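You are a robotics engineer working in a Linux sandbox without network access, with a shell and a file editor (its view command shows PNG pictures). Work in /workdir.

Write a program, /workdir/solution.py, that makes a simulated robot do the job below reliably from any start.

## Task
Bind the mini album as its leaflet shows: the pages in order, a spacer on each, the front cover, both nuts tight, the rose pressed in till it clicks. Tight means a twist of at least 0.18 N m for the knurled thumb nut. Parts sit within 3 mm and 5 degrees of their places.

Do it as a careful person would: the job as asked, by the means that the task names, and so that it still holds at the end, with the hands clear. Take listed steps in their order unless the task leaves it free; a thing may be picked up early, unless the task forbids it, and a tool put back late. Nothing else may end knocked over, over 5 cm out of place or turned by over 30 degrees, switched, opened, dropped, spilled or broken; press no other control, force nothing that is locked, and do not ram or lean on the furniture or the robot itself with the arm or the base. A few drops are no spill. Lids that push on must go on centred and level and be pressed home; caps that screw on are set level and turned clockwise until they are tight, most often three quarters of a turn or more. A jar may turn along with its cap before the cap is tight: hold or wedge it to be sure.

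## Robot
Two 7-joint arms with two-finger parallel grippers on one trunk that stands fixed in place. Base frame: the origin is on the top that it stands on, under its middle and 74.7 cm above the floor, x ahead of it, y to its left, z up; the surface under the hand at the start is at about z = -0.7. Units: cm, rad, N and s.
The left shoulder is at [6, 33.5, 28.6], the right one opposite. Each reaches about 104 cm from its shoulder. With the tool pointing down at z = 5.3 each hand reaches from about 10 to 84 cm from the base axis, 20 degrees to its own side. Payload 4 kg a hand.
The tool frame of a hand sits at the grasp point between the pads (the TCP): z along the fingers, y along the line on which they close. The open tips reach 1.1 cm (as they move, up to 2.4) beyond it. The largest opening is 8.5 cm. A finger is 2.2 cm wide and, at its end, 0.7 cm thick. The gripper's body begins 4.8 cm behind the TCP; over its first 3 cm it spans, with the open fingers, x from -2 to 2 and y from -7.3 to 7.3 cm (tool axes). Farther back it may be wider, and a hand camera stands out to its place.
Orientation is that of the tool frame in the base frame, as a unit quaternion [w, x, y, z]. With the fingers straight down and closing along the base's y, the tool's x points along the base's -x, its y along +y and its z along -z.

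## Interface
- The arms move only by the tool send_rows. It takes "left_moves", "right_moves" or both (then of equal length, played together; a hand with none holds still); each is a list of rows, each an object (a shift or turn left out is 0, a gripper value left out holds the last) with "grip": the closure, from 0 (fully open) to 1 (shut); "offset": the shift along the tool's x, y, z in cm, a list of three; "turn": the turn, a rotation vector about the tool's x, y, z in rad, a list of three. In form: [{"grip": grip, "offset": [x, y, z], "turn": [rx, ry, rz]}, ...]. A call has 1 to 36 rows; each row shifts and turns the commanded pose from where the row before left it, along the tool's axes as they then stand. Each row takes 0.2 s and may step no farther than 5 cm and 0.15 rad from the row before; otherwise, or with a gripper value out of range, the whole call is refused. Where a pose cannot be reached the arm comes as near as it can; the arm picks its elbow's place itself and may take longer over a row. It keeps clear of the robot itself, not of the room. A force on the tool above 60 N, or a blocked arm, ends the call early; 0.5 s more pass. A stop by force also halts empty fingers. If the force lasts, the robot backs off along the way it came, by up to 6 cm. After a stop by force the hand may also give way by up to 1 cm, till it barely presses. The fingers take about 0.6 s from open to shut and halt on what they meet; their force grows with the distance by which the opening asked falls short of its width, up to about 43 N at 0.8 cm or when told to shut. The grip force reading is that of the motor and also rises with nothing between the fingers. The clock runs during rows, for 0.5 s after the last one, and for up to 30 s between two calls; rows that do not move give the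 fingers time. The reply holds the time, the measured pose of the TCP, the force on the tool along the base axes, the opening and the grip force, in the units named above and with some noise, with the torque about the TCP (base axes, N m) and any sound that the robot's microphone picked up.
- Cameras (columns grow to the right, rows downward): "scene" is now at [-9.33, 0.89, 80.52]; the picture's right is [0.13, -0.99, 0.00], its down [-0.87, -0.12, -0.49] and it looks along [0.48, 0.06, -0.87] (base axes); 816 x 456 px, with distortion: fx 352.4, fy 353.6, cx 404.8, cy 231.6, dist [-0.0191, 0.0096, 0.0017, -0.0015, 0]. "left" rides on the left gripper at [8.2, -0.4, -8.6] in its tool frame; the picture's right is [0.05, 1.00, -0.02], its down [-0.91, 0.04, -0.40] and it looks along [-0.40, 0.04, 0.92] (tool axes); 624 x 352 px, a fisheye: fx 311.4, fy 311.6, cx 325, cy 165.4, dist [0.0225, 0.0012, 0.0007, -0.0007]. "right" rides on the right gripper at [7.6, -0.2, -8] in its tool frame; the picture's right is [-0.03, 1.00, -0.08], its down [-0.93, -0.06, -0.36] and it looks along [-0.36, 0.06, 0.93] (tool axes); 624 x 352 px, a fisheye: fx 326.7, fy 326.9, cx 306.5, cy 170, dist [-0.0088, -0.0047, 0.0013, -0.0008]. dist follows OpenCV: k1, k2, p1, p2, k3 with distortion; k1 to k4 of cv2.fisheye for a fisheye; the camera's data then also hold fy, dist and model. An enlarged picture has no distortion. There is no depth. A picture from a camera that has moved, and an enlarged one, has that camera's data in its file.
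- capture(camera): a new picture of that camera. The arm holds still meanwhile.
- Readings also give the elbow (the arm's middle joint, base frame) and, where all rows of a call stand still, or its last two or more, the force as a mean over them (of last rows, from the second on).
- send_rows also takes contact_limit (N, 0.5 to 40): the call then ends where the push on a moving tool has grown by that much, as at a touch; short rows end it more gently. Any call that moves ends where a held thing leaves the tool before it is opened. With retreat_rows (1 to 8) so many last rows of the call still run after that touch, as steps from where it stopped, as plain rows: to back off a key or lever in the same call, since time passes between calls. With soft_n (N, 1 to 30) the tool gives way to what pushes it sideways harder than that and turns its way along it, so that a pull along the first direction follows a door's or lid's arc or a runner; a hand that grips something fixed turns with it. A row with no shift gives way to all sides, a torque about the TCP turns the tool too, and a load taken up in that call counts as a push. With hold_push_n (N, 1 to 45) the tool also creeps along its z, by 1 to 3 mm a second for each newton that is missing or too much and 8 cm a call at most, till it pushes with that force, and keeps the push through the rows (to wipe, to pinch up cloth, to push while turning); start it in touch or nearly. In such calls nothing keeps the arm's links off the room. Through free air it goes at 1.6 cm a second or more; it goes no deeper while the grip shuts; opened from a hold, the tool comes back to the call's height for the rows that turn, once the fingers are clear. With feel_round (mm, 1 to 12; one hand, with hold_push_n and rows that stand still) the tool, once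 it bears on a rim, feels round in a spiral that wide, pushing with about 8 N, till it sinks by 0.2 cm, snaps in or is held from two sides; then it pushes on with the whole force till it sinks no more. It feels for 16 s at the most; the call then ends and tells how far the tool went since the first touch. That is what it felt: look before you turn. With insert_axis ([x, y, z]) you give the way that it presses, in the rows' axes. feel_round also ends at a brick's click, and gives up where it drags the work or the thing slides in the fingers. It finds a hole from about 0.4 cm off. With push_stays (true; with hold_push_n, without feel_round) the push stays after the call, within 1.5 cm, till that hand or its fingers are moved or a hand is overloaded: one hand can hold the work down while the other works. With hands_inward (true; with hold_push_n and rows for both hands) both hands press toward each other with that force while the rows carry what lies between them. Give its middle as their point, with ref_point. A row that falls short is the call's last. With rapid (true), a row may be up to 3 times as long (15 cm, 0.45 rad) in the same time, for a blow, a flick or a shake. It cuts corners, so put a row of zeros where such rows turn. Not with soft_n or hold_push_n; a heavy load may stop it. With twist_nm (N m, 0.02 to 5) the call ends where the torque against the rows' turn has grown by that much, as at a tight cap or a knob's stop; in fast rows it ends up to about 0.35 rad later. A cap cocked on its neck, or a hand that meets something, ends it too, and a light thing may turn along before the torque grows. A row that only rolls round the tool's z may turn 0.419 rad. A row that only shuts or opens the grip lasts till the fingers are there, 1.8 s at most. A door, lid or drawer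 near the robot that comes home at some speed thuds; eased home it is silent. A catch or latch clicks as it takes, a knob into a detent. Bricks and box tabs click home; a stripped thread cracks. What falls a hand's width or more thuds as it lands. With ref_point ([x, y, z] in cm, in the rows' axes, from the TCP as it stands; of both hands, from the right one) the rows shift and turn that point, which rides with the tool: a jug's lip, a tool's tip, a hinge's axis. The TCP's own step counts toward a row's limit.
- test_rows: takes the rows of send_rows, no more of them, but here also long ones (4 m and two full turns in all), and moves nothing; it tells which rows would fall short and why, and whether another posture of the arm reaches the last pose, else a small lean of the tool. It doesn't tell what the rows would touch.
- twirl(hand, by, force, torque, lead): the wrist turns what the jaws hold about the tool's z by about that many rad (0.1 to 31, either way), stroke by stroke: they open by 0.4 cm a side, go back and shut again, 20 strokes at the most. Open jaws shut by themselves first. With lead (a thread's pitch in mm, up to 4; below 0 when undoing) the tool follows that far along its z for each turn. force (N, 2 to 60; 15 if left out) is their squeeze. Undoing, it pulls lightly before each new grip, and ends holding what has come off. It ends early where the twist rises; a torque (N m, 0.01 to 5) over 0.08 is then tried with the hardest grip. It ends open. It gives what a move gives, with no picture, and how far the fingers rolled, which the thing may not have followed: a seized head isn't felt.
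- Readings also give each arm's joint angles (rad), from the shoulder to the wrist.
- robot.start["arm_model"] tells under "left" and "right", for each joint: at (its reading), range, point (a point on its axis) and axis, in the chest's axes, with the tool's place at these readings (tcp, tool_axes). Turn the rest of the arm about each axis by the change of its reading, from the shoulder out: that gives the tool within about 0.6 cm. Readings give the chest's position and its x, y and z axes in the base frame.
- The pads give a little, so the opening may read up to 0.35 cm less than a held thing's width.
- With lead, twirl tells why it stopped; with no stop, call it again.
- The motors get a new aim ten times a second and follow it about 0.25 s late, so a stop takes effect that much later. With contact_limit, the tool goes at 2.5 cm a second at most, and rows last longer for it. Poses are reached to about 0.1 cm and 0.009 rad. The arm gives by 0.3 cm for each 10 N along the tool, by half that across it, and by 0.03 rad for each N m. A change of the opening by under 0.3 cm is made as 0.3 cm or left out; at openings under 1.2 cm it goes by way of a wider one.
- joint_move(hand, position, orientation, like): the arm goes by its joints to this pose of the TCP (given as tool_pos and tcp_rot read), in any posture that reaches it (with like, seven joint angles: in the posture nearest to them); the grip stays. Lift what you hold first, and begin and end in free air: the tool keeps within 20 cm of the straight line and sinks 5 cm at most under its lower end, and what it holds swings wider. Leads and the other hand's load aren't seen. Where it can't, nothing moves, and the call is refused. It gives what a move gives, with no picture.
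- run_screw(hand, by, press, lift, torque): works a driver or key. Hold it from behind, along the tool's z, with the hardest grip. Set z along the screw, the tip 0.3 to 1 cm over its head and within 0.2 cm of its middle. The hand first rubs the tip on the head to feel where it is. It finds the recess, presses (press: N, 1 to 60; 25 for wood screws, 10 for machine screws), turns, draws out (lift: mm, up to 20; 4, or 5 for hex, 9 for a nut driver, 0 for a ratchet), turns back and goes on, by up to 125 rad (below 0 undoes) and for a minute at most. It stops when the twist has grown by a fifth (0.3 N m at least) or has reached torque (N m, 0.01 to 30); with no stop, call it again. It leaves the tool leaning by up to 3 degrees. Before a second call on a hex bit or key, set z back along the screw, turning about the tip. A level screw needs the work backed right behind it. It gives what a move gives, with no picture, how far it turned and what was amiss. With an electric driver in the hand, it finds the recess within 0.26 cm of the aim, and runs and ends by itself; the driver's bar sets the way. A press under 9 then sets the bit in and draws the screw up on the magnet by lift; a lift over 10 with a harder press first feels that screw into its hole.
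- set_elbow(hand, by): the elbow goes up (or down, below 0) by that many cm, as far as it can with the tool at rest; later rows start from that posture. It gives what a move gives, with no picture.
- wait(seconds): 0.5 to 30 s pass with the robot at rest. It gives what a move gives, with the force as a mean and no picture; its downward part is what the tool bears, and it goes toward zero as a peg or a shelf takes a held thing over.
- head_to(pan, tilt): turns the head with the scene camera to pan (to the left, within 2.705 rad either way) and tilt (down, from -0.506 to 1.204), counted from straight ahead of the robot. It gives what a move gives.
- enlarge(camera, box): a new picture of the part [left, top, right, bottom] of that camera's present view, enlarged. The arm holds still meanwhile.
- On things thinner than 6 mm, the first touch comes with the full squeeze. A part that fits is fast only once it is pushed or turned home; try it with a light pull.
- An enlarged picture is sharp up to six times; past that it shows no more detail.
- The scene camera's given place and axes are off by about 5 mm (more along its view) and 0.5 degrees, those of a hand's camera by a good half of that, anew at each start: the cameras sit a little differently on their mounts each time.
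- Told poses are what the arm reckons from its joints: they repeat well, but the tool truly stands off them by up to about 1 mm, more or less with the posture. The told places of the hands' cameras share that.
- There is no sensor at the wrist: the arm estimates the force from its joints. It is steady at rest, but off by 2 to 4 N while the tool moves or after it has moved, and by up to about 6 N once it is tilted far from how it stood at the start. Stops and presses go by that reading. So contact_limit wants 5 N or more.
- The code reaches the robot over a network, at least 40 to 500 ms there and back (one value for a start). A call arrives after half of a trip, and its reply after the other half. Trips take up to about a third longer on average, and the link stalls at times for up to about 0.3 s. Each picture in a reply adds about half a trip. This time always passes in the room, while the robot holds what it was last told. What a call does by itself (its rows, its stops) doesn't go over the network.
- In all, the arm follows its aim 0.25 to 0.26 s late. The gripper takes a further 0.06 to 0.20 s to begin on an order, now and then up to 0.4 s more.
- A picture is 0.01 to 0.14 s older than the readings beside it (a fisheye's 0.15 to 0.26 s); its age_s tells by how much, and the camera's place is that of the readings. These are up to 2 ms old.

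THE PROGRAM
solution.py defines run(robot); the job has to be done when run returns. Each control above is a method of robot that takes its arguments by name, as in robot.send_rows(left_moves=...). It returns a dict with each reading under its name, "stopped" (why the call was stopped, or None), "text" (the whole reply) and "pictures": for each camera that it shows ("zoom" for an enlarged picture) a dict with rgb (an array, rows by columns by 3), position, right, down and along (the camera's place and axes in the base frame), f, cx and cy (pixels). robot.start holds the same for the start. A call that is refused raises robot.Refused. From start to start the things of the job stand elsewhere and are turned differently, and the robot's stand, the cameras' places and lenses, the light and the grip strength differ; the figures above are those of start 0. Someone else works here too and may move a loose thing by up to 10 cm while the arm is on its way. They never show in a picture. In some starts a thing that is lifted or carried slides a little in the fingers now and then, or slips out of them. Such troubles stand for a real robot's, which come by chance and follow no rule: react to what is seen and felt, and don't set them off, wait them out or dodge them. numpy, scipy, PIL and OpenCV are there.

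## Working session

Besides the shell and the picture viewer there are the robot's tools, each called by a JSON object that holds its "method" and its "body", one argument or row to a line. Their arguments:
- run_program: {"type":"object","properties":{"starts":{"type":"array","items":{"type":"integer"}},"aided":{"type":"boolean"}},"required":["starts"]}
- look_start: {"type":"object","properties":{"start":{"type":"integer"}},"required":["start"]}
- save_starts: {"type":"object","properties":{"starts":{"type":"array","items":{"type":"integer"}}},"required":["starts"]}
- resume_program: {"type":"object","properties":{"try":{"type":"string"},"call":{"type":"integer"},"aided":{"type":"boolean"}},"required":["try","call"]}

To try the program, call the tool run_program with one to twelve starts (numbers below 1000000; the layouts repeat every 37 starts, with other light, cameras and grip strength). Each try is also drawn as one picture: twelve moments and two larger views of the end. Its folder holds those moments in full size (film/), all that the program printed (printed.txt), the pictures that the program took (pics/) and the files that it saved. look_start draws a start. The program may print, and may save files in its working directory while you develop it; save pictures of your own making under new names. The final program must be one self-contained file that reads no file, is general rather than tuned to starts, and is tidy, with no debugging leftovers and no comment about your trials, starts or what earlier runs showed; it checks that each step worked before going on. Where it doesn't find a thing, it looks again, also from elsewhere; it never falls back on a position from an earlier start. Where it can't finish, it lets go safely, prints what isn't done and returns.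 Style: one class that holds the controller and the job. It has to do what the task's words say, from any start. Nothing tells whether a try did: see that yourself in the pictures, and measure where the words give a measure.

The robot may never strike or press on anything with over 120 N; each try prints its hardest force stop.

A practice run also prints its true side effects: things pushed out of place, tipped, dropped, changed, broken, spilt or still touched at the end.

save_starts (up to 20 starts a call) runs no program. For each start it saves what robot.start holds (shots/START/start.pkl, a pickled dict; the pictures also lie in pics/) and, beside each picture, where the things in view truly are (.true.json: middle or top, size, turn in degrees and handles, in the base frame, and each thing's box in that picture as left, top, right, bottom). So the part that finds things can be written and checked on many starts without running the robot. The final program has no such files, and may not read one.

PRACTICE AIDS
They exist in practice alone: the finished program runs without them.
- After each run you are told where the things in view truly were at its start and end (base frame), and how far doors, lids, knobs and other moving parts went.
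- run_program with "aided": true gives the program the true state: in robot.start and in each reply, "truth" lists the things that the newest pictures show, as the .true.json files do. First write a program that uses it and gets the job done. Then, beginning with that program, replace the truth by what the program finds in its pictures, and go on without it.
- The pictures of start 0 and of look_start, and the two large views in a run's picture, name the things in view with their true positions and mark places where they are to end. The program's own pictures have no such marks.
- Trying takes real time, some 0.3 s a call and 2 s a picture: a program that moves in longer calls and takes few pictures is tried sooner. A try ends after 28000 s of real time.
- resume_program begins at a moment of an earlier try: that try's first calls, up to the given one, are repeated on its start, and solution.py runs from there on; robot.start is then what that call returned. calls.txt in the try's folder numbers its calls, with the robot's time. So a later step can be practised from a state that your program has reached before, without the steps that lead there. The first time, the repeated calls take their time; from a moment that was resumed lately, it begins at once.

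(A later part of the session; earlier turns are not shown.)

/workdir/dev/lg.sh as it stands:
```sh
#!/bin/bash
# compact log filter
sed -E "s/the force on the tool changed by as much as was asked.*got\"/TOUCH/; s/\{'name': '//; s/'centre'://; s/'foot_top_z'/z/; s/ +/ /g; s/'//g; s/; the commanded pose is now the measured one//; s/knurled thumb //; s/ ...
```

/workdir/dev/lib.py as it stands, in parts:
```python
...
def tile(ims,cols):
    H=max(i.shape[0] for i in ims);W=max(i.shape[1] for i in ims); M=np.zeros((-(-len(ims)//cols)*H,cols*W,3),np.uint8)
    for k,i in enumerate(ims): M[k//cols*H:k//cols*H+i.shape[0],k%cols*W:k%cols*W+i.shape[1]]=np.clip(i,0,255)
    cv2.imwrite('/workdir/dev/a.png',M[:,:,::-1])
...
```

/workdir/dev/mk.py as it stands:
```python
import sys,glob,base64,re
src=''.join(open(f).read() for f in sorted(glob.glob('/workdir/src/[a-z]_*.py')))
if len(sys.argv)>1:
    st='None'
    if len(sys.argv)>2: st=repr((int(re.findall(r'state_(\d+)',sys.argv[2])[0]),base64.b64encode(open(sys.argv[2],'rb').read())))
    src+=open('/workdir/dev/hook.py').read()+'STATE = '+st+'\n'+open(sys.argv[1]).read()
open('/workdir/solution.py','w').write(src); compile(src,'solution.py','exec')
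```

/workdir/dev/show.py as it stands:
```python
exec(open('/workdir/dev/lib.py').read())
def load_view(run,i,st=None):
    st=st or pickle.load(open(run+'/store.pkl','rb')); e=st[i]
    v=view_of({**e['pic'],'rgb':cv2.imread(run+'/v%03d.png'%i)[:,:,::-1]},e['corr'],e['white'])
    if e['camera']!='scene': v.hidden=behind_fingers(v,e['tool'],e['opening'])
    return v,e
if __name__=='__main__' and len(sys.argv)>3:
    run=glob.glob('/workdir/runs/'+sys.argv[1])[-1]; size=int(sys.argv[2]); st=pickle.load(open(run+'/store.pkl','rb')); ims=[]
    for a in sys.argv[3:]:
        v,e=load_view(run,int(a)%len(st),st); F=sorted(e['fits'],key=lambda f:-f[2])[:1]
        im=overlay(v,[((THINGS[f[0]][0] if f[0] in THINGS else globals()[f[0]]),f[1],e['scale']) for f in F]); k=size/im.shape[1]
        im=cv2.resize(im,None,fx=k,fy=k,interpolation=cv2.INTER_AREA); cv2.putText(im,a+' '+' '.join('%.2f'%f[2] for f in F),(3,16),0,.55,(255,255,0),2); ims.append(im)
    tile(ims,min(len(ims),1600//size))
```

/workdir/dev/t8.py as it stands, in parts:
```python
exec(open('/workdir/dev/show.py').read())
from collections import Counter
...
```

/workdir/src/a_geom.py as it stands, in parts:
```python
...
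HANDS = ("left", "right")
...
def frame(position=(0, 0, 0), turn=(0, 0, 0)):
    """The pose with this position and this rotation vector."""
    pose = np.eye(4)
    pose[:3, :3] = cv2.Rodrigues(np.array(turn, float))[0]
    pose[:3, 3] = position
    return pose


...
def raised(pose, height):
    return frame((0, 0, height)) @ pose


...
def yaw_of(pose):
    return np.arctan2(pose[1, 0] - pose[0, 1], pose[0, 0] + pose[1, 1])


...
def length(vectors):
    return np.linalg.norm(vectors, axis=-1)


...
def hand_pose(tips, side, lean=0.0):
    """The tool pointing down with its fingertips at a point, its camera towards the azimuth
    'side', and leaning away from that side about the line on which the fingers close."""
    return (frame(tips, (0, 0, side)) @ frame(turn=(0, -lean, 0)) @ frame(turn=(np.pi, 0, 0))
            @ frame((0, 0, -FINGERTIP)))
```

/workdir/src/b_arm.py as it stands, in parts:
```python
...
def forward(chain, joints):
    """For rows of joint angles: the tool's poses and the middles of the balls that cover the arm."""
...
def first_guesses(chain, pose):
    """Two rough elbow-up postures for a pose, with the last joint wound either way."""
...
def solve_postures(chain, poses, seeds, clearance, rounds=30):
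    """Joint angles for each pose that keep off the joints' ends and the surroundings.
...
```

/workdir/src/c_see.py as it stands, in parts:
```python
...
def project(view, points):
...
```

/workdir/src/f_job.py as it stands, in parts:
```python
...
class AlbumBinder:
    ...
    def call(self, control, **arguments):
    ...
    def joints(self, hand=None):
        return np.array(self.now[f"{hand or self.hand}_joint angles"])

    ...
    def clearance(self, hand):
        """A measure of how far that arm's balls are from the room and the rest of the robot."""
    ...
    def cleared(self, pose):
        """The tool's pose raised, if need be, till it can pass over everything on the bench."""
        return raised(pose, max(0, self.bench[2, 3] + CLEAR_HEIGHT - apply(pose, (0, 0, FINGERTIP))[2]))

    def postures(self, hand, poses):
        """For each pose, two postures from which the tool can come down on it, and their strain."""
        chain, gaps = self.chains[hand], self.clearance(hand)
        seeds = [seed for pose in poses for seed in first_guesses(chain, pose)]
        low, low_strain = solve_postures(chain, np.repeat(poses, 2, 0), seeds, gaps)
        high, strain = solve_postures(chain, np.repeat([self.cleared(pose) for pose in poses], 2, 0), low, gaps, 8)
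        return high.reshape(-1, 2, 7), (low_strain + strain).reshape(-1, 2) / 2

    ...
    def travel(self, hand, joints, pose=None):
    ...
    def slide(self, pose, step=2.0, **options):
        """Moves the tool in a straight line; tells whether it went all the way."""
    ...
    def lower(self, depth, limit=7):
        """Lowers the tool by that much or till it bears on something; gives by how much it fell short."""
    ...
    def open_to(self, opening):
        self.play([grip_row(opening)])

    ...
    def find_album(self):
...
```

```bash
cd /workdir; for s in 39 51 41; do echo "== $s"; grep -E "FORCED|TROUBLE|GIVING|NONE" runs/022_start$s/log.txt | grep -v "has slipped" | sed -E 's/FORCED //; s/\] \[[-0-9. ]*\]$/]/' | dev/lg.sh 130 | awk '!s[substr($0,index($0,$3))]++'; done
```

```text
== 39
 108 180.6 drop of spacer 0.70 [3.06 -5.44 9.71]
 114 189.3 search v29 [(spacer, 1.00), (spacer, 1.00), (spacer, 1.00), (spacer, 1.00)] [([3.1, -5.5, 0.7], 0)]
 299 477.4 search v75 [(blue page, 1.00)] [([10.3, 21.8, 1.0], 0)]
 343 547.8 drop of spacer 0.26 [7.09 -43.38 9.69]
 349 557.0 search v86 [(spacer, 1.00)] [([6.9, -42.5, 0.2], 0)]
 435 689.8 TROUBLE in call joint_move was refused: it found no way there; nothing moved
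 512 814.9 TROUBLE in whereabouts no spacer is to be seen within reach
1418 2272.4 GIVING UP no spacer is to be seen within reach
== 51
 80 142.4 search v21 [(red page, 1.00)] [([-4.7, 35.3, 0.9], 0)]
 94 166.8 drop of red page 0.20 [-0.46 33.84 8.61]
 100 175.3 search v24 [(red page, 0.99)] [([-0.3, 27.5, 1.1], 0)]
 145 247.6 search v35 [(spacer, 1.00), (spacer, 1.00), (spacer, 1.00), (spacer, 1.00), (spacer, 1.00)] [([-5.5, -34.1, 0.1], 0)]
 159 277.1 drop of spacer 0.75 [3.29 -2.32 9.69]
 165 285.8 search v38 [(spacer, 1.00), (spacer, 1.00), (spacer, 1.00), (spacer, 1.00)] [([3.3, -2.0, 1.0], 11)]
 180 315.3 search v41 [(spacer, 1.00), (spacer, 1.00), (spacer, 1.00), (spacer, 1.00)] [([3.3, -2.0, 1.0], 11), ([-5.5, -34.1, 0.1
 225 389.5 drop of orange page 0.12 [8.68 21.77 8.54]
 231 398.7 search v52 [(orange page, 1.00)] [([8.4, 16.0, 0.9], 0)]
 285 485.2 drop of spacer 0.56 [3.41 -13.88 9.58]
 291 494.0 search v65 [(spacer, 1.00), (spacer, 1.00), (spacer, 1.00)] [([3.5, -13.9, 1.2], 1)]
 369 619.7 drop of spacer 0.46 [6.32 -13.32 9.76]
 375 628.5 search v85 [(spacer, 1.00), (spacer, 1.00)] [([6.3, -12.8, 0.1], 0)]
 550 897.0 TROUBLE in whereabouts no spacer is to be seen within reach
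 907 1448.2 GIVING UP no spacer is to be seen within reach
== 41
 109 166.8 drop of spacer 0.08 [-4.19 -29.81 9.77]
 117 177.4 search v29 [(spacer, 1.00), (spacer, 1.00), (spacer, 1.00), (spacer, 1.00), (spacer, 1.00)] [([-4.4, -29.5, -0.0], 0)]
 265 381.5 drop of spacer 0.39 [8.6 -18.92 9.65]
 271 389.7 search v65 [(spacer, 1.00), (spacer, 1.00), (spacer, 1.00)] [([8.7, -18.6, -0.0], 0)]
 348 503.9 drop of spacer 0.27 [12.26 -27.71 9.66]
 354 512.0 search v84 [(spacer, 1.00), (spacer, 1.00)] [([11.9, -27.4, -0.0], 0)]
 431 616.1 drop of spacer 0.54 [5.41 -17.51 9.53]
 437 623.9 search v103 [(spacer, 0.88)] [([5.3, -17.4, 0.6], 7)]
 519 732.7 search v122 [(nut, 1.00), (nut, 0.98)] [([-0.5, -39.9, 0.1], 0)]
 532 756.8 drop of nut 0.72 [4.82 -7.63 9.87]
 538 765.1 search v125 [(nut, 0.99)] [([5.6, -9.9, 0.1], 180)]
 555 804.2 search v128 [(nut, 1.00)] [([5.6, -9.9, 0.1], 180), ([-6.3, -40.7, 0.1], 0)]
 623 878.9 TROUBLE in thread the nut doesnt go onto the posts
 646 923.7 search v149 [(nut, 1.00)] [([5.6, -9.9, 0.1], 180), ([-6.2, -40.8, 0.1], 0)]
 732 1036.0 search v170 [(nut, 0.99)] [([5.6, -9.9, 0.1], 180), ([-6.2, -40.8, 0.1], 0)]
 818 1145.1 search v191 [(nut, 0.99)] [([5.6, -9.9, 0.1], 180), ([-6.2, -40.8, 0.1], 0)]
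 828 1167.4 search v195 [(upturned nut, 0.97)] [([5.6, -9.9, 0.1], 180), ([-6.2, -40.8, 0.1], 0)]
 828 1167.4 plan 1 turn of upturned nut right cost 19.4 side 1.57 lean 1.00 shift -0.0 turn 4.71 [5.99 -14.38 1.68]
 881 1261.8 TROUBLE in whereabouts no nut is to be seen within reach
 899 1294.9 search v214 [(nut, 0.99)] [([5.6, -9.9, 0.1], 180), ([-6.2, -40.8, 0.1], 0)]
 967 1370.0 GIVING UP the nut doesnt go onto the posts
```

```bash
cd /workdir && ls runs/022_start39/film | head -20; cat > /tmp/q.py <<'EOF'
exec(open('/workdir/dev/show.py').read())
ims=[]
for s in (39,51,41,44,47,60):
    run='runs/022_start%d'%s; st=pickle.load(open(run+'/store.pkl','rb'))
    for i in range(len(st)-1,0,-1):
        if st[i]['camera']!='scene': continue
        v,e=load_view(run,i,st); A=e['albums']['right']@frame((0,-10,2)); c=project(v,A[:3,3]).astype(int)
        if 170<c[0]<v.rgb.shape[1]-170: break
    im=np.clip(v.rgb,0,255).astype(np.uint8)[max(0,c[1]-130):c[1]+130,c[0]-170:c[0]+170]; im=cv2.resize(im,(520,398)); cv2.putText(im,'%d v%d'%(s,i),(3,16),0,.55,(255,255,0),2); ims.append(im)
tile(ims,3)
EOF
python3 /tmp/q.py
```

```text
00_0s.png
01_59s.png
02_106s.png
03_213s.png
04_412s.png
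05_566s.png
06_775s.png
07_957s.png
08_1308s.png
09_1793s.png
10_1993s.png
11_2278s.png
```

View /workdir/dev/a.png

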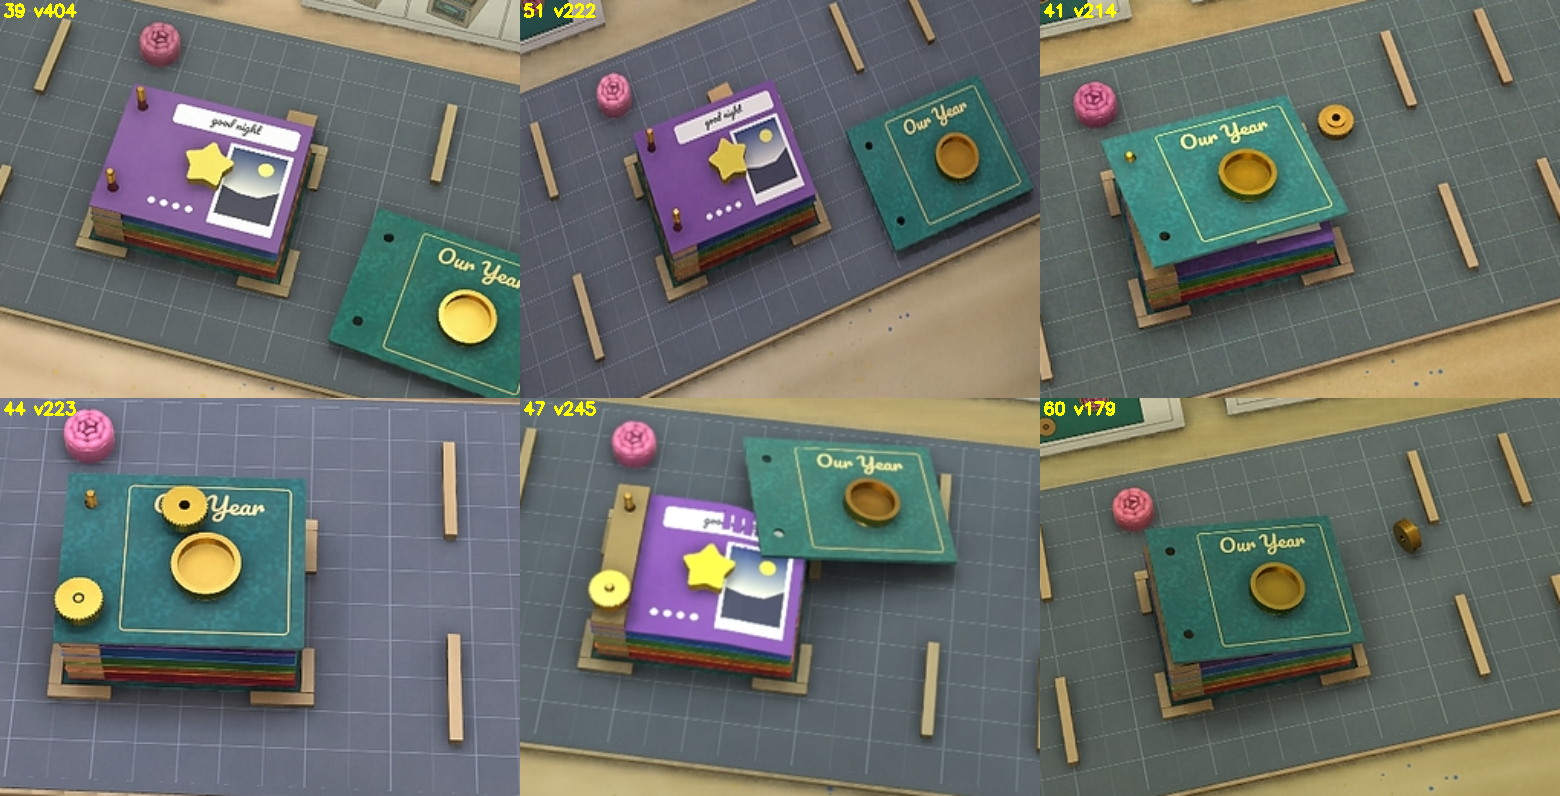

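```bash
cd /workdir && for s in 41 60 47; do echo "== $s"; sed -n '/checkpoint 10/,/checkpoint 11/p' runs/022_start$s/log.txt | sed -E 's/front cover //' | dev/lg.sh 150 | tail -n 17; done
```

```text
== 41
 467 660.6 ==== checkpoint 10 laying in the 05:57:25 cpu 34
 469 664.2 plan 1 left cost 4.3 side 1.57 lean 0.00 shift -0.0 turn 0.00 [-4.33 -19.14 1.27] [0.002 -0.012 0. ]
 474 674.2 look_at v112 [0.97, 0.51] [-0.5 -0.51 -0.43] [-0.003 0.012 0.002] | album: [-4.83 -19.66 0.84] [-0.001 -0. 0.002] 
 478 678.1 look_at v113 [0.98] [-0.03 -0. -0.01] [0. -0.003 0. ] | album: [-4.85 -19.66 0.83] [-0.001 -0.003 0.002]
 480 681.1 lower 1.20 short 0.00 [-0.3, 2.3, 0.6] err [0.006 -0.007 0.005]
 481 682.2 shut 3.67 43.9 [-0.3, 2.3, 0.6]
 485 688.0 look_at v114 [0.95] [-0.02 -0.02 -0.09] [-0.001 -0.003 0. ] | album: [-0.07 -3. 8.94] [0.001 -0.004 0.002]
 487 689.4 fit v115 POSTS 0.98 [-0.06 -0.02 0.02] [-0. -0. 0.001]
 490 692.0 look_at v116 [0.98] [0. 0.01 -0.02] [0.001 -0.001 -0.002] | album: [0.01 0.03 8.14] [0. -0.007 0.001]
 491 693.0 lined up [0.04 0.02 0.37] [0.003 0.001 -0. ]
 492 694.8 lower 1.05 short 0.00 [0.0, 0.7, -0.9] err [0.013 -0.009 -0.016]
 494 695.9 look_at v117 [0.96] [-0.03 -0.04 0.05] [-0.001 0.003 0.002] | album: [-0.02 -0.05 6.31] [0.002 0.004 0.002]
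 495 697.7 lower 0.77 short 0.00 [0.2, 0.8, 5.1] err [0.023 -0.049 0.215]
 500 702.3 look_at v118 [0.9] [-0.01 -0.04 0.13] [0.032 -0.002 0.001] | album: [-0.01 -0.04 5.7 ] [0.032 -0.002 0.001]
 500 702.3 ==== checkpoint 11 setting on the first nut 05:58:31 cpu 37
== 60
 464 633.3 FORCED drop of 0.36 [-1.41 -5.76 8.81] [-0.017 -0.035 0.038]
 466 635.8 TROUBLE in thread the has slipped out of the fingers
 470 641.2 FORCED search v113 [(front cover, 0.94)] [([-1.1, -12.0, 2.1], 17)]
 470 641.2 plan 1 left cost 2.8 side 1.57 lean 0.00 shift -0.0 turn 0.00 [-1.07 -13.02 3.37] [0.295 0.003 0.024]
 477 652.8 look_at v114 [0.92, 0.37] [-0. 1.01 -0.07] [0.007 0.001 0. ] | album: [-1.1 -12.04 3.6 ] [0.302 0.005 0.024] 
 481 656.5 look_at v115 [0.8, 0.82] [-0.01 -0.01 -0.03] [-0.001 -0.003 0.001] | album: [-1.1 -12.04 3.57] [0.301 0.002 0.024]
 483 659.6 lower 1.20 short 0.00 [0.0, 0.1, 0.1] err [0.056 -0.016 0.006]
 484 661.2 shut 3.56 47.9 [0.2, 0.2, 0.2]
 488 667.2 look_at v116 [0.83, 0.82] [0.07 -0.08 -0.13] [-0.011 0.002 -0.001] | album: [0.03 -3.07 8.81] [-0.008 0.003 0. ]
 490 668.6 fit v117 POSTS 1.00 [0. 0.04 0.05] [-0. -0. 0.003]
 493 671.2 look_at v118 [0.83, 0.83] [-0.02 -0.01 -0.03] [0.003 -0.001 -0. ] | album: [0.03 0.04 7.91] [0.001 -0. -0.003]
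 494 672.4 lined up [0.01 0.04 0.36] [0.001 -0. -0.003]
 495 674.2 lower 1.05 short 0.00 [-1.0, -0.1, 0.2] err [0.013 -0.004 -0.054]
 497 675.3 look_at v119 [0.83, 0.82] [0.04 -0.01 0. ] [-0.003 0.001 -0. ] | album: [0.08 -0.01 6.02] [-0.001 0. -0.003]
 498 677.2 lower 0.62 short 0.00 [0.0, -0.2, 0.5] err [-0.027 -0.004 0.029]
 503 681.4 look_at v120 [0.85, 0.84] [-0.03 -0. 0.13] [0.035 -0.001 -0.003] | album: [-0.03 -0. 5.55] [0.035 -0.001 -0.003]
 503 681.4 ==== checkpoint 11 setting on the first nut 05:59:01 cpu 37
== 47
 509 725.9 shut 3.54 79.9 [-0.5, 0.1, 0.0]
 511 730.3 TROUBLE in swing the has slipped out of the fingers
 515 735.6 FORCED search v116 [(front cover, 0.87)] [([-2.0, -12.4, 2.0], 15)]
 515 735.6 plan 1 left cost 2.1 side 1.57 lean 0.00 shift -0.0 turn 0.00 [-2.49 -12.1 4.21] [0.272 0.007 0.031]
 519 743.4 look_at v117 [0.86, 0.21, 0.23] [0.26 -0.53 -0.89] [0.003 -0.001 0.003] | album: [-2.23 -12.37 3.2 ] [0.275 0.005 0.033] 
 523 747.3 look_at v118 [0.92] [0.04 -0.02 -0.03] [-0.003 -0.001 -0.001] | album: [-2.19 -12.37 3.17] [0.272 0.005 0.032]
 525 750.3 lower 1.20 short 0.00 [1.2, 1.4, 1.2] err [0.017 -0.011 -0.009]
 526 751.5 shut 3.54 80.0 [1.4, 1.7, 1.6]
 530 756.9 look_at v119 [0.77, 0.77] [0.01 -0.06 -0.08] [-0.003 -0.003 -0.001] | album: [-0.02 -3.05 8.78] [0.002 -0. -0.003]
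 532 758.3 fit v120 POSTS 0.95 [-0.02 0.01 0.02] [0. -0. -0.002]
 535 761.0 look_at v121 [0.81, 0.81] [0.04 -0.05 -0.05] [-0.004 -0.001 -0.001] | album: [0.08 -0.02 7.88] [-0.002 -0.001 -0.002]
 536 762.1 lined up [-0.06 0.06 0.36] [-0.002 0.002 -0.002]
 537 763.9 lower 1.05 short 0.00 [1.0, 0.4, 0.5] err [0.03 -0.009 0.022]
 539 765.0 look_at v122 [0.83, 0.84] [-0.01 0.02 -0. ] [0. 0.004 0.001] | album: [0.03 0. 5.97] [-0.002 0.003 -0.001]
 540 767.0 lower 0.66 short 0.00 [0.4, 0.0, 3.2] err [0.02 -0.049 0.055]
 545 771.2 look_at v123 [0.89] [0.04 -0.01 0.17] [0.038 0. -0.001] | album: [0.04 -0.01 5.51] [0.038 0. -0.001]
 545 771.2 ==== checkpoint 11 setting on the first nut 06:04:18 cpu 47
```

```bash
cd /workdir && for s in 41 60 47; do echo "== $s"; sed -n '/checkpoint 11/,$p' runs/022_start$s/log.txt | grep -v "short 0.00" | sed -E 's/FORCED //; s/\] \[[-0-9. ]*\] \[[-0-9. ]*\] \| album:/]/' | dev/lg.sh 140 | head -n 27; done
```

```text
== 41
 500 702.3 ==== checkpoint 11 setting on the first nut 05:58:31 cpu 37
 502 705.8 plan 2 right cost 4.1 side -1.57 lean 0.00 shift 0.0 turn 0.00 [-1.6 -45.77 1.5 ] [-0.002 -0.004 -0.002]
 506 714.6 look_at v120 nut [0.81, 0.54, 0.26, 0.24, 0.39, 0.35, 0.29, 0.37] [-2. -46.54 0.92] [-0.001 -0.003 -0.002] 
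 510 719.1 look_at v121 nut [0.91, 0.31] [-1.99 -46.54 0.88] [0.003 -0.002 -0.002]
 513 723.3 shut 2.52 44.2 [-1.2, -2.7, 0.2]
 515 727.0 joint_move [stopped (right hand): the held thing left the tool] [1.2, -3.4, 0.1]
 515 727.0 TROUBLE in swing the nut has slipped out of the fingers
 519 732.7 search v122 [(nut, 1.00), (nut, 0.98)] [([-0.5, -39.9, 0.1], 0)]
 519 732.7 plan 2 right cost 3.9 side -1.57 lean 0.00 shift 0.0 turn 0.00 [-0.2 -44.49 1.44] [-0.002 -0.002 -0.002]
 523 742.1 look_at v123 nut [0.86, 0.55, 0.34, 0.49, 0.48, 0.38, 0.51, 0.56, 0.39, 0.34] [-0.63 -45.18 0.91] [-0.002 -0.001 -0.002] 
 527 746.7 look_at v124 nut [0.92, 0.34] [-0.63 -45.2 0.84] [0.002 -0. -0.002]
 530 750.8 shut 2.52 44.0 [-0.5, -0.1, 0.2]
 532 756.8 drop of nut 0.72 [4.82 -7.63 9.87] [0.071 -0.047 0.027]
 534 759.3 TROUBLE in thread the nut has slipped out of the fingers
 538 765.1 search v125 [(nut, 0.99)] [([5.6, -9.9, 0.1], 180)]
 538 765.1 plan 1 right cost 10.4 side 3.14 lean 0.00 shift -0.0 turn 1.57 [-6.05 -45.2 1.6 ] [-0.004 -0.002 -0.002]
 542 786.0 look_at v126 nut [0.87, 0.52, 0.4, 0.25, 0.29, 0.43, 0.48, 0.36, 0.43, 0.34, 0.21, 0.45] [-6.39 -46.03 0.88] [-0.005 -0.002 -0.00
 546 790.5 look_at v127 nut [0.93] [-6.43 -46.08 0.86] [-0.003 -0.003 -0.003]
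 548 793.4 send_rows [the right upper arm leant on something, up to 38 N, hardest press of base, trunk or arm so far: 38 N] [-3.2, -1.9, 0.3
 549 794.4 send_rows [the right upper arm leant on something, up to 45 N, hardest press of base, trunk or arm so far: 45 N] [2.0, -1.3, 1.1]
 549 794.4 shut 2.4 43.5 [2.0, -1.3, 1.1]
 550 796.8 send_rows [the right upper arm leant on something, up to 27 N, hardest press of base, trunk or arm so far: 45 N] [-0.9, -1.6, -2.
 551 797.5 joint_move [heard: thud, hardest press of base, trunk or arm so far: 45 N, stopped (right hand): the held thing left the tool] [-
 551 797.5 TROUBLE in swing the nut has slipped out of the fingers
 552 798.5 send_rows [hardest press of base, trunk or arm so far: 45 N] [0.0, -2.1, -1.3]
 553 799.2 send_rows [hardest press of base, trunk or arm so far: 45 N] [-0.1, -2.1, -1.2]
 554 804.2 joint_move [hardest press of base, trunk or arm so far: 45 N] [-0.6, -1.7, -1.7]
== 60
 503 681.4 ==== checkpoint 11 setting on the first nut 05:59:01 cpu 37
 505 684.9 plan 2 right cost 3.6 side -1.57 lean 0.00 shift 0.0 turn 0.00 [-2.12 -44.65 1.39] [-0.002 -0.002 -0. ]
 509 693.5 look_at v122 nut [] None | album: None 
 511 697.7 plan 1 right cost 12.7 side 2.36 lean 0.15 shift 0.1 turn 3.14 [-11.94 -48.17 1.23] [-0.003 -0.002 -0. ]
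 515 708.1 look_at v124 nut [0.8, 0.39, 0.17, 0.22, 0.27, 0.22, 0.32, 0.12, 0.26, 0.31, 0.3, 0.36, 0.35, 0.23] [-11.64 -47.53 0.91] [-0.003 
 519 713.0 look_at v125 nut [0.92] [-11.64 -47.52 0.81] [-0.003 -0.003 -0. ]
 522 716.9 shut 2.32 47.6 [0.3, 0.3, 1.0]
 524 721.4 drop of nut 0.20 [-6.09 -37.88 9.61] [0.026 0.005 0.692]
 526 724.0 TROUBLE in thread the nut has slipped out of the fingers
 530 729.2 search v126 [(nut, 1.00)] [([-1.7, -38.9, 0.1], 0), ([-7.6, -40.6, 0.2], 180)]
 530 729.2 plan 1 right cost 6.3 side 3.14 lean 0.00 shift -0.0 turn 1.57 [-2.18 -44.59 1.51] [-0.002 -0.001 -0. ]
 534 737.9 look_at v127 nut [0.87, 0.51, 0.22, 0.27, 0.38, 0.52, 0.4, 0.35, 0.36, 0.34, 0.34, 0.33] [-1.7 -44.06 0.86] [-0.001 -0.001 -0. ] 
 538 742.4 look_at v128 nut [0.91] [-1.7 -44.08 0.82] [0.001 -0.003 -0. ]
 541 746.3 shut 2.39 48.2 [-1.2, 1.4, 1.3]
 543 750.8 drop of nut 0.59 [4.72 -14.02 9.82] [0.021 -0.003 0.959]
 545 753.2 TROUBLE in thread the nut has slipped out of the fingers
 551 758.6 search v131 [(upturned nut, 1.00)] [([4.1, -13.0, 0.7], 90), ([-7.6, -40.6, 0.2], 180)]
 551 758.6 plan 1 turn of upturned nut right cost 11.8 side -2.36 lean 1.00 shift 0.9 turn 4.71 [-7.86 -46.54 1.21] [-0.004 -0.001 -0. ]
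 555 771.6 look_at v132 upturned nut [0.6, 0.65, 0.31, 0.27, 0.26, 0.18, 0.26, 0.31, 0.22, 0.36, 0.18] None | album: None 
 559 775.4 search v135 [(nut on its side, 0.89)] [([4.1, -13.0, 0.7], 90), ([-7.6, -40.6, 0.2], 180)]
 559 775.4 plan 1 turn of nut on its side right cost 13.2 side 0.00 lean 0.75 shift -0.9 turn 4.71 [3.85 -18.99 0.92] [-0.002 -0.003 -1.2 ]
 563 788.2 look_at v136 nut on its side [0.28, 0.86, 0.51, 0.79] [4.07 -18.07 0.56] [-0.004 -0.006 -1.194] 
 567 792.5 look_at v137 nut on its side [0.79] [4.09 -18.19 0.42] [-0.008 -0.012 -1.192]
 569 794.7 send_rows ["stopped in row 3 (right hand): TOUCH] [1.8, 0.1, 2.5]
 570 796.0 send_rows ["stopped in row 4 (right hand): TOUCH] [1.9, -1.0, 3.4]
 571 797.3 send_rows ["stopped in row 3 (right hand): TOUCH] [0.8, -2.2, 3.8]
 571 797.3 lower 1.20 short 1.31 [0.8, -2.2, 3.8] err [0. 0. 0.]
== 47
 545 771.2 ==== checkpoint 11 setting on the first nut 06:04:18 cpu 47
 547 775.3 plan 2 right cost 3.1 side 2.36 lean 0.00 shift -0.0 turn 0.00 [-3.16 -43.78 2.32] [-0.003 -0.005 0.004]
 551 784.0 look_at v125 nut [0.86, 0.51, 0.23, 0.25, 0.2, 0.18, 0.27, 0.15, 0.28, 0.16, 0.17, 0.2] [-2.54 -44.16 0.83] [-0.004 -0.004 0.004]
 555 788.5 look_at v126 nut [0.93] [-2.52 -44.2 0.74] [-0.003 -0.003 0.004]
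 558 792.7 shut 2.35 80.0 [2.6, -1.0, 1.3]
 560 797.4 drop of nut 0.52 [4.79 -17.37 9.75] [0.037 0.01 0.015]
 561 798.8 send_rows [heard: thud] [3.4, -3.3, -2.1]
 562 800.0 TROUBLE in thread the nut has slipped out of the fingers
 566 805.5 search v127 [(nut, 0.92), (nut, 0.87)] [([4.8, -17.3, 0.3], 0)]
 566 805.5 plan 2 right cost 1.9 side 3.14 lean 0.00 shift -0.0 turn 0.00 [3.93 -22.14 2.92] [-0.001 -0.006 0.004]
 570 814.0 look_at v128 nut [0.9, 0.53, 0.2, 0.37, 0.25, 0.33] [4.82 -22.48 0.87] [-0.001 -0.005 0.004] 
 570 814.0 plan 1 right cost 1.3 side 3.14 lean 0.00 shift -0.0 turn 0.00 [4.82 -22.48 0.87] [-0.001 -0.005 0.004]
 574 817.8 look_at v129 nut [0.86, 0.6, 0.31, 0.39, 0.21, 0.29, 0.35] [4.83 -22.49 0.82] [-0.001 -0.005 0.004] 
 578 822.3 look_at v130 nut [0.93] [4.85 -22.49 0.78] [-0. -0.005 0.004]
 580 825.5 send_rows ["stopped in row 7 (right hand): TOUCH] [3.9, -0.8, -2.4]
 581 827.0 send_rows ["stopped in row 4 (right hand): TOUCH] [2.9, -1.0, -1.8]
 581 827.0 lower 1.20 short 0.45 [2.9, -1.0, -1.8] err [0. 0. 0.]
 585 833.6 search v131 [(nut, 0.91), (nut, 0.87)] [([4.8, -17.3, 0.3], 0)]
 585 833.6 plan 2 left cost 2.2 side 1.57 lean 0.00 shift -0.0 turn 0.00 [3.89 -22.09 2.9 ] [-0.001 -0.006 0.004]
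 589 841.6 look_at v132 nut [0.77, 0.59, 0.43, 0.28, 0.23, 0.39, 0.24, 0.23] [4.85 -22.38 0.95] [-0.002 -0.006 0.004] 
 589 841.6 plan 1 left cost 1.6 side 1.57 lean 0.00 shift -0.0 turn 0.00 [4.85 -22.38 0.95] [-0.002 -0.006 0.004]
 593 845.4 look_at v133 nut [0.84, 0.5, 0.42, 0.37, 0.33, 0.42, 0.36] [4.86 -22.46 0.86] [-0.003 -0.006 0.005] 
 597 849.8 look_at v134 nut [0.94, 0.18] [4.87 -22.48 0.82] [-0.003 -0.005 0.005]
 600 854.0 shut 2.41 79.5 [-0.3, 0.1, 0.9]
 602 858.0 drop of nut 0.48 [2.64 -6.24 9.83] [0.042 0.006 -0.034]
 604 860.6 TROUBLE in thread the nut has slipped out of the fingers
 608 866.1 search v135 [(nut, 0.94), (nut, 0.92)] []
```

```bash
cd /workdir && grep -l "leant on" runs/*/log.txt; grep -E "leant|swing off" runs/022_start41/log.txt | dev/lg.sh 110 | head; for s in 41 60 47; do echo "== $s"; sed -n '/checkpoint 11/,$p' runs/022_start$s/log.txt | grep -v "short 0.00" | grep -vE "\['hardest press[^,]*,[^,]*'\]" | sed -E "s/FORCED //; s/\[[0-9., ]*\] \[[-0-9. ]*\] \[[-0-9. ]*\] \| album://; s/'hardest press[^N]*N',//" | dev/lg.sh 130 | tail -n +25 | head -n 19; done; grep -h "swing off" runs/02*/log.txt | cut -c1-100 | head
```

```text
runs/022_start41/log.txt
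 548 793.4 send_rows [the right upper arm leant on something, up to 38 N, hardest press of base, trunk or arm 
 549 794.4 send_rows [the right upper arm leant on something, up to 45 N, hardest press of base, trunk or arm 
 550 796.8 send_rows [the right upper arm leant on something, up to 27 N, hardest press of base, trunk or arm 
 565 822.2 send_rows [the right upper arm leant on something, up to 22 N, hardest press of base, trunk or arm 
 566 823.1 send_rows [the right upper arm leant on something, up to 19 N, hardest press of base, trunk or arm 
 627 891.1 send_rows [the right upper arm leant on something, up to 21 N, hardest press of base, trunk or arm 
 628 892.1 send_rows [the right upper arm leant on something, up to 35 N, hardest press of base, trunk or arm 
 629 893.7 send_rows [the right upper arm leant on something, up to 42 N, hardest press of base, trunk or arm 
 874 1254.9 swing off [0.361 -0.01 0.356 0.009 0.008 0. -0.01 ]
 910 1315.8 send_rows [the right upper arm leant on something, up to 14 N, hardest press of base, trunk or arm
== 41
 555 804.2 search v128 [(nut, 1.00)] [([5.6, -9.9, 0.1], 180), ([-6.3, -40.7, 0.1], 0)]
 555 804.2 plan 1 right cost 14.0 side 3.14 lean 0.00 shift -0.0 turn 1.57 [-5.96 -45.3 1.39] [-0.003 -0.004 -0.002]
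 559 814.6 look_at v129 nut [-6.39 -46.02 0.8 ] [-0.003 -0.009 -0.002] 
 563 819.2 look_at v130 nut [-6.37 -46.02 0.8 ] [-0.003 -0.01 -0.002]
 565 822.2 send_rows [the right upper arm leant on something, up to 22 N, hardest press of base, trunk or arm so far: 45 N] [-0.7,
 566 823.1 send_rows [the right upper arm leant on something, up to 19 N, hardest press of base, trunk or arm so far: 45 N] [-0.6,
 566 823.1 shut 2.4 43.7 [-0.6, -3.4, 0.0]
 571 833.0 look_at v131 nut [-3.47 3.02 9.8 ] [0.005 -0.01 1.571]
 573 834.3 fit v132 POSTS 0.41 [0.05 0.06 -0. ] [0. -0. -0.001]
 575 835.5 fit v133 POSTS 0.03 [-0.12 -0.06 0. ] [-0. 0. 0.001]
 575 835.5 fit v133 POSTS 0.59 [0.02 -0.1 -0. ] [0. -0. 0.001]
 578 840.0 look_at v134 nut [-3.33 -0.03 9.01] [-0.001 -0.001 1.57 ]
 579 841.0 lined up [0.01 0.01 0.51] [-0. -0.002 -0.001]
 580 842.4 send_rows ["stopped in row 4 (right hand): TOUCH] [1.1, -4.1, 2.2]
 581 843.8 send_rows ["stopped in row 4 (right hand): TOUCH] [-0.9, -1.3, 2.4]
 581 843.8 lower 1.05 short 1.21 [-0.9, -1.3, 2.4] err [0. 0. 0.]
 583 844.9 look_at v135 nut [-3.44 0.03 8.29] [-0. -0.009 1.573]
 586 846.9 look_at v136 nut [-3.47 -0.09 8.8 ] [0. 0.014 1.573]
 587 847.9 lined up [-0.09 0. 0.45] [0.009 0.009 0.002]
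== 60
 570 796.0 send_rows ["stopped in row 4 (right hand): TOUCH] [1.9, -1.0, 3.4]
 571 797.3 send_rows ["stopped in row 3 (right hand): TOUCH] [0.8, -2.2, 3.8]
 571 797.3 lower 1.20 short 1.31 [0.8, -2.2, 3.8] err [0. 0. 0.]
 577 804.5 search v140 [(upturned nut, 0.99)] [([4.1, -13.0, 0.7], 90), ([-7.6, -40.6, 0.2], 180)]
 577 804.5 plan 1 turn of upturned nut left cost 15.8 side -1.57 lean 1.00 shift 0.0 turn 2.36 [-7.77 -46.63 1.16] [-0.003 -0.002 
 581 822.5 look_at v141 upturned nut [0.71, 0.74, 0.4, 0.34, 0.15, 0.34, 0.27, 0.33, 0.25, 0.34] None | album: None 
 586 830.7 search v144 [(nut on its side, 0.88)] [([4.1, -13.0, 0.7], 90), ([-7.6, -40.6, 0.2], 180)]
 586 830.7 plan 1 turn of nut on its side left cost 17.2 side 3.14 lean -0.57 shift -0.6 turn 3.93 [3.85 -19. 1.01] [-0.001 -0.001
 590 847.5 look_at v145 nut on its side [4.07 -18.09 0.66] [-0.002 -0.002 -1.192] 
 594 852.1 look_at v146 nut on its side [] None | album: None
 600 861.0 search v149 [(upturned nut, 1.00)] [([4.1, -13.0, 0.7], 90), ([-7.6, -40.6, 0.2], 180)]
 600 861.0 plan 1 turn of upturned nut right cost 19.7 side -2.36 lean 1.00 shift 0.9 turn 4.71 [-7.86 -46.53 1.21] [-0.003 -0.001
 604 874.0 look_at v150 upturned nut [0.58, 0.66, 0.31, 0.31, 0.12, 0.16, 0.29, 0.22, 0.28, 0.14, 0.23] None | album: None 
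 608 877.9 search v153 [(nut on its side, 0.89)] [([4.1, -13.0, 0.7], 90), ([-7.6, -40.6, 0.2], 180)]
 608 877.9 plan 1 turn of nut on its side left cost 23.5 side 3.14 lean -0.57 shift -0.6 turn 3.93 [3.9 -19.02 0.92] [-0.002 -0.00
 612 892.9 look_at v154 nut on its side [4.08 -18.09 0.69] [-0.001 -0.002 -1.193] 
 616 897.3 look_at v155 nut on its side [] None | album: None
 622 906.0 search v158 [(upturned nut, 0.99)] [([4.1, -13.0, 0.7], 90), ([-7.6, -40.6, 0.2], 180)]
 622 906.0 plan 1 turn of upturned nut left cost 23.8 side -1.57 lean 1.00 shift 0.0 turn 2.36 [-7.79 -46.6 1.21] [-0.003 -0.003 0
== 47
 602 858.0 drop of nut 0.48 [2.64 -6.24 9.83] [0.042 0.006 -0.034]
 604 860.6 TROUBLE in thread the nut has slipped out of the fingers
 608 866.1 search v135 [(nut, 0.94), (nut, 0.92)] []
 608 866.1 plan 2 right cost 1.4 side 3.14 lean 0.00 shift -0.0 turn 0.00 [9.62 -12.89 2.09] [0.001 -0.005 0.004]
 612 873.8 look_at v136 nut [10.03 -13.1 0.82] [0.001 -0.005 0.004] 
 616 878.5 look_at v137 nut [10.05 -13.13 0.78] [0. -0.005 0.004]
 619 882.8 shut 2.35 80.3 [0.5, -0.4, 0.4]
 623 888.2 look_at v138 nut [-0.28 0.01 9.75] [0.005 -0.007 0.004]
 625 889.5 fit v139 POSTS 0.53 [0.08 0. 0. ] [-0. 0. -0.]
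 627 890.8 fit v140 POSTS 0.00 [0. 0. -0.] [0. 0. -0.]
 630 895.5 look_at v141 nut [-3.28 -0.01 8.73] [0.004 0.008 0.004]
 631 896.5 lined up [-0.06 -0. 0.32] [0.002 0.001 0.004]
 632 898.6 send_rows ["stopped in row 6 (right hand): TOUCH] [1.8, -0.4, 0.3]
 635 900.9 look_at v142 nut [-3.24 0.05 7. ] [0.002 -0.004 -0.004]
 641 906.6 look_at v143 nut [-3.23 0.03 7.02] [-0. -0.001 -0. ]
 641 906.6 inspect nut [0.01 0.03 0.02] [-0. -0.001 -0. ] [(knurl, [25.4, 21.0, 7.5], 50.0, [6.9, 8.1], 0)]
 641 906.6 ==== checkpoint 12 tightening the first nut 06:08:07 cpu 65
 644 908.8 look_at v144 nut [-3.23 0.03 7. ] [-0.001 -0.002 -0. ]
 644 908.8 inspect nut [0.02 0.03 0.56] [-0.001 -0.002 -0. ] [(knurl, [25.4, 21.0, 7.5], 50.0, [6.9, 8.1], 0)]
  68  125.1  swing off [-0.284  0.01  -0.284 -0.011  0.     0.003  0.   ]
   2    5.9  swing off [ 0.428 -0.012  0.424  0.01   0.003  0.    -0.005]
 454  723.9  swing off [ 0.4   -0.009  0.411  0.009 -0.003  0.006  0.018]
 483  774.4  swing off [ 0.398 -0.013  0.396  0.014  0.005 -0.002 -0.006]
 561  909.0  swing off [ 0.409 -0.009  0.418  0.011 -0.003  0.005  0.016]
1369 2202.3  swing off [ 0.297 -0.01   0.297  0.01   0.005 -0.002  0.   ]
 874 1254.9  swing off [ 0.361 -0.01   0.356  0.009  0.008  0.    -0.01 ]
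  61  108.5  swing off [ 0.522 -0.021  0.522  0.016  0.008 -0.    -0.01 ]
 616 1000.0  swing off [ 0.267 -0.007  0.262  0.007  0.004 -0.    -0.01 ]
 716 1168.0  swing off [-0.252  0.009 -0.258 -0.009  0.003  0.003 -0.007]
```

```bash
cd /workdir && cat > dev/k4.py <<'EOF'
exec(open('/workdir/dev/show.py').read())
run='runs/022_start41'
d=pickle.load(open(run+'/state_500.pkl','rb')); b=AlbumBinder.__new__(AlbumBinder); b.__dict__.update(d); st=pickle.load(open(run+'/store.pkl','rb'))
ch=b.chains['right']; print('bench',b.bench[:3,3],yaw_of(b.bench), 'shoulder',ch.points[1],ch.range.T)
for i in (126,127):
    T=st[i]['tool']; print(T[:3,3],yaw_of(T@frame(turn=(np.pi,0,0))))
    q,s=solve_postures(ch,[T]*2,first_guesses(ch,T),b.clearance('right'))
    for qq,ss in zip(q,s):
        B=forward(ch,qq)[1]; print(qq,'%.1f'%ss,b.clearance('right')(B)[0].round(0)); print(B[0,[2,5,8,10]].round(0).tolist())
EOF
python3 dev/k4.py
```

```text
bench [28.989 -3.369  0.504] 0.12441956414652278 shoulder [  6.213 -33.501  28.58 ] [[-3.054 -2.199 -3.054  0.035 -3.054 -2.042 -3.054]
 [ 3.054  2.199  3.054  2.531  3.054  2.042  3.054]]
[ 27.93 -43.67  11.89] -3.0155074509513877
[-0.453  0.195  0.003  2.41   0.002  0.531 -2.561] 0.0 [ 8. 19. 20. 18. 15. 12. 13. 12.  9. 13.  8. 14. 12. 11.]
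[[13.0, -37.0, 70.0], [28.0, -44.0, 43.0], [23.0, -44.0, 28.0], [20.0, -45.0, 21.0]]
[-1.425  0.545 -1.315  2.383  0.802  0.778  2.787] 2.0 [ 8.  9.  3.  7. 10. 12. 13. 12.  9. 13.  8. 14. 12. 11.]
[[8.0, -54.0, 65.0], [28.0, -44.0, 43.0], [23.0, -44.0, 28.0], [20.0, -45.0, 21.0]]
[ 27.7  -44.5    4.97] -3.0155074509513877
[-0.498  0.439 -0.01   2.494  0.027  0.203 -2.553] 0.0 [ 8. 17. 14. 13. 13. 11. 12. 12.  9.  8.  8.  7.  5.  5.]
[[21.0, -42.0, 67.0], [28.0, -44.0, 36.0], [23.0, -45.0, 21.0], [20.0, -45.0, 14.0]]
[-1.017  0.557 -0.704  2.475  1.039  0.411  2.661] 0.4 [ 8. 10.  4.  7. 10. 11. 12. 12.  9.  8.  8.  7.  5.  5.]
[[17.0, -52.0, 65.0], [28.0, -44.0, 36.0], [23.0, -45.0, 21.0], [20.0, -45.0, 14.0]]
```

```bash
cd /workdir && cat > dev/x2.py <<'EOF'
def experiment(b):
    b.find_album(); data=[]; rng=np.random.default_rng(1)
    cases=[('right',(27.9,-43.7),-3.0,0,1),('right',(27.9,-43.7),-3.0,0,0)]
    for k in range(26):
        h=HANDS[k>11]; cases.append((h,(rng.uniform(22,40),rng.uniform(-50,-20) if h=='right' else rng.uniform(-30,15)),rng.choice([np.pi,np.pi,2.4,-2.4,1.57,0]),rng.choice([0,0,0,0.3,-0.3,-0.57,1.0]),rng.integers(2)))
    for h,xy,side,lean,w in sorted(cases,key=lambda c:c[0]!='right'):
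        low=hand_pose((*xy,b.bench[2,3]+(3 if length(xy-b.bench[:2,3])>14 else 8)),side,lean); q,s=b.postures(h,[low])
        if not np.isfinite(s[0,w]): w=1-w
        if not np.isfinite(s[0,w]): continue
        try:
            b.travel(h,q[0,w],b.cleared(low)); Q=[q[0,w],b.joints()]
            b.open_to(8); b.call('wait',seconds=0.5); Q.append(b.joints())
            b.slide(raised(low,2)); Q.append(b.joints()); b.slide(raised(low,1.2)); b.lower(1.2,6); b.open_to(0); Q.append(b.joints()); b.slide(b.cleared(low),1.0); Q.append(b.joints())
            data.append((h,low,b.cleared(low),np.array(Q)))
        except Trouble as t: pass
    pickle.dump((b.chains,data),open('ik.pkl','wb'))
EOF
python3 dev/mk.py dev/x2.py
```

```text
(no output)
```

{"method": "run_program", "body": {
  "starts": [1],
  "aided": true
}}

```text
start 1: the program ran to its end; ended at 350 s after 177 calls; force stops 0; side effects: none; picture: runs/023_start1/film.png
truly, at the start (base frame, cm): red album page middle [32.3, 15.4, 1.3], turned -102.0 degrees; spine spacer middle [31.9, -50.7, 0.4], turned 100.0 degrees; orange album page middle [42.0, -3.2, 1.2], turned -102.0 degrees; spine spacer middle [30.8, -55.8, 0.4], turned 78.0 degrees; green album page middle [34.3, -39.5, 1.3], turned -102.0 degrees; spine spacer middle [31.3, -59.9, 0.4], turned 81.0 degrees; blue album page middle [45.3, 12.6, 1.3], turned -102.0 degrees; spine spacer middle [19.5, -49.1, 0.4], turned 70.0 degrees; purple album page middle [28.9, -0.4, 1.3], turned -102.0 degrees; spine spacer middle [15.7, -53.0, 0.4], turned 70.0 degrees; album front cover middle [21.3, -36.7, 1.3], turned -102.0 degrees; knurled thumb nut middle [21.5, -57.9, 0.6], turned -34.0 degrees; knurled thumb nut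 middle [13.5, -56.6, 0.6], turned -37.0 degrees; resin rose middle [42.3, -15.4, 0.9], turned -102.0 degrees; album leaflet middle [61.8, -2.9, 13.1], turned -101.0 degrees; album work board middle [31.6, -20.0, 0.0], turned -102.0 degrees
truly, at the end (base frame, cm): red album page middle [32.3, 15.4, 1.3], turned -102.0 degrees; spine spacer middle [31.9, -50.7, 0.4], turned 100.0 degrees; orange album page middle [42.0, -3.2, 1.2], turned -102.0 degrees; spine spacer middle [30.8, -55.8, 0.4], turned 78.0 degrees; green album page middle [34.3, -39.5, 1.3], turned -102.0 degrees; spine spacer middle [31.3, -59.9, 0.4], turned 81.0 degrees; blue album page middle [45.3, 12.6, 1.3], turned -102.0 degrees; spine spacer middle [19.5, -49.1, 0.4], turned 70.0 degrees; purple album page middle [28.9, -0.4, 1.3], turned -102.0 degrees; spine spacer middle [15.7, -53.0, 0.4], turned 70.0 degrees; album front cover middle [21.3, -36.7, 1.3], turned -102.0 degrees; knurled thumb nut middle [21.5, -57.9, 0.6], turned -34.0 degrees; knurled thumb nut middle [13.5, -56.6, 0.6], turned -37.0 degrees; resin rose middle [42.3, -15.4, 0.9], turned -102.0 degrees; album back cover middle [29.7, -19.6, 3.4], turned -102.0 degrees; album work board middle [31.6, -20.0, 0.0], turned -102.0 degrees
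```

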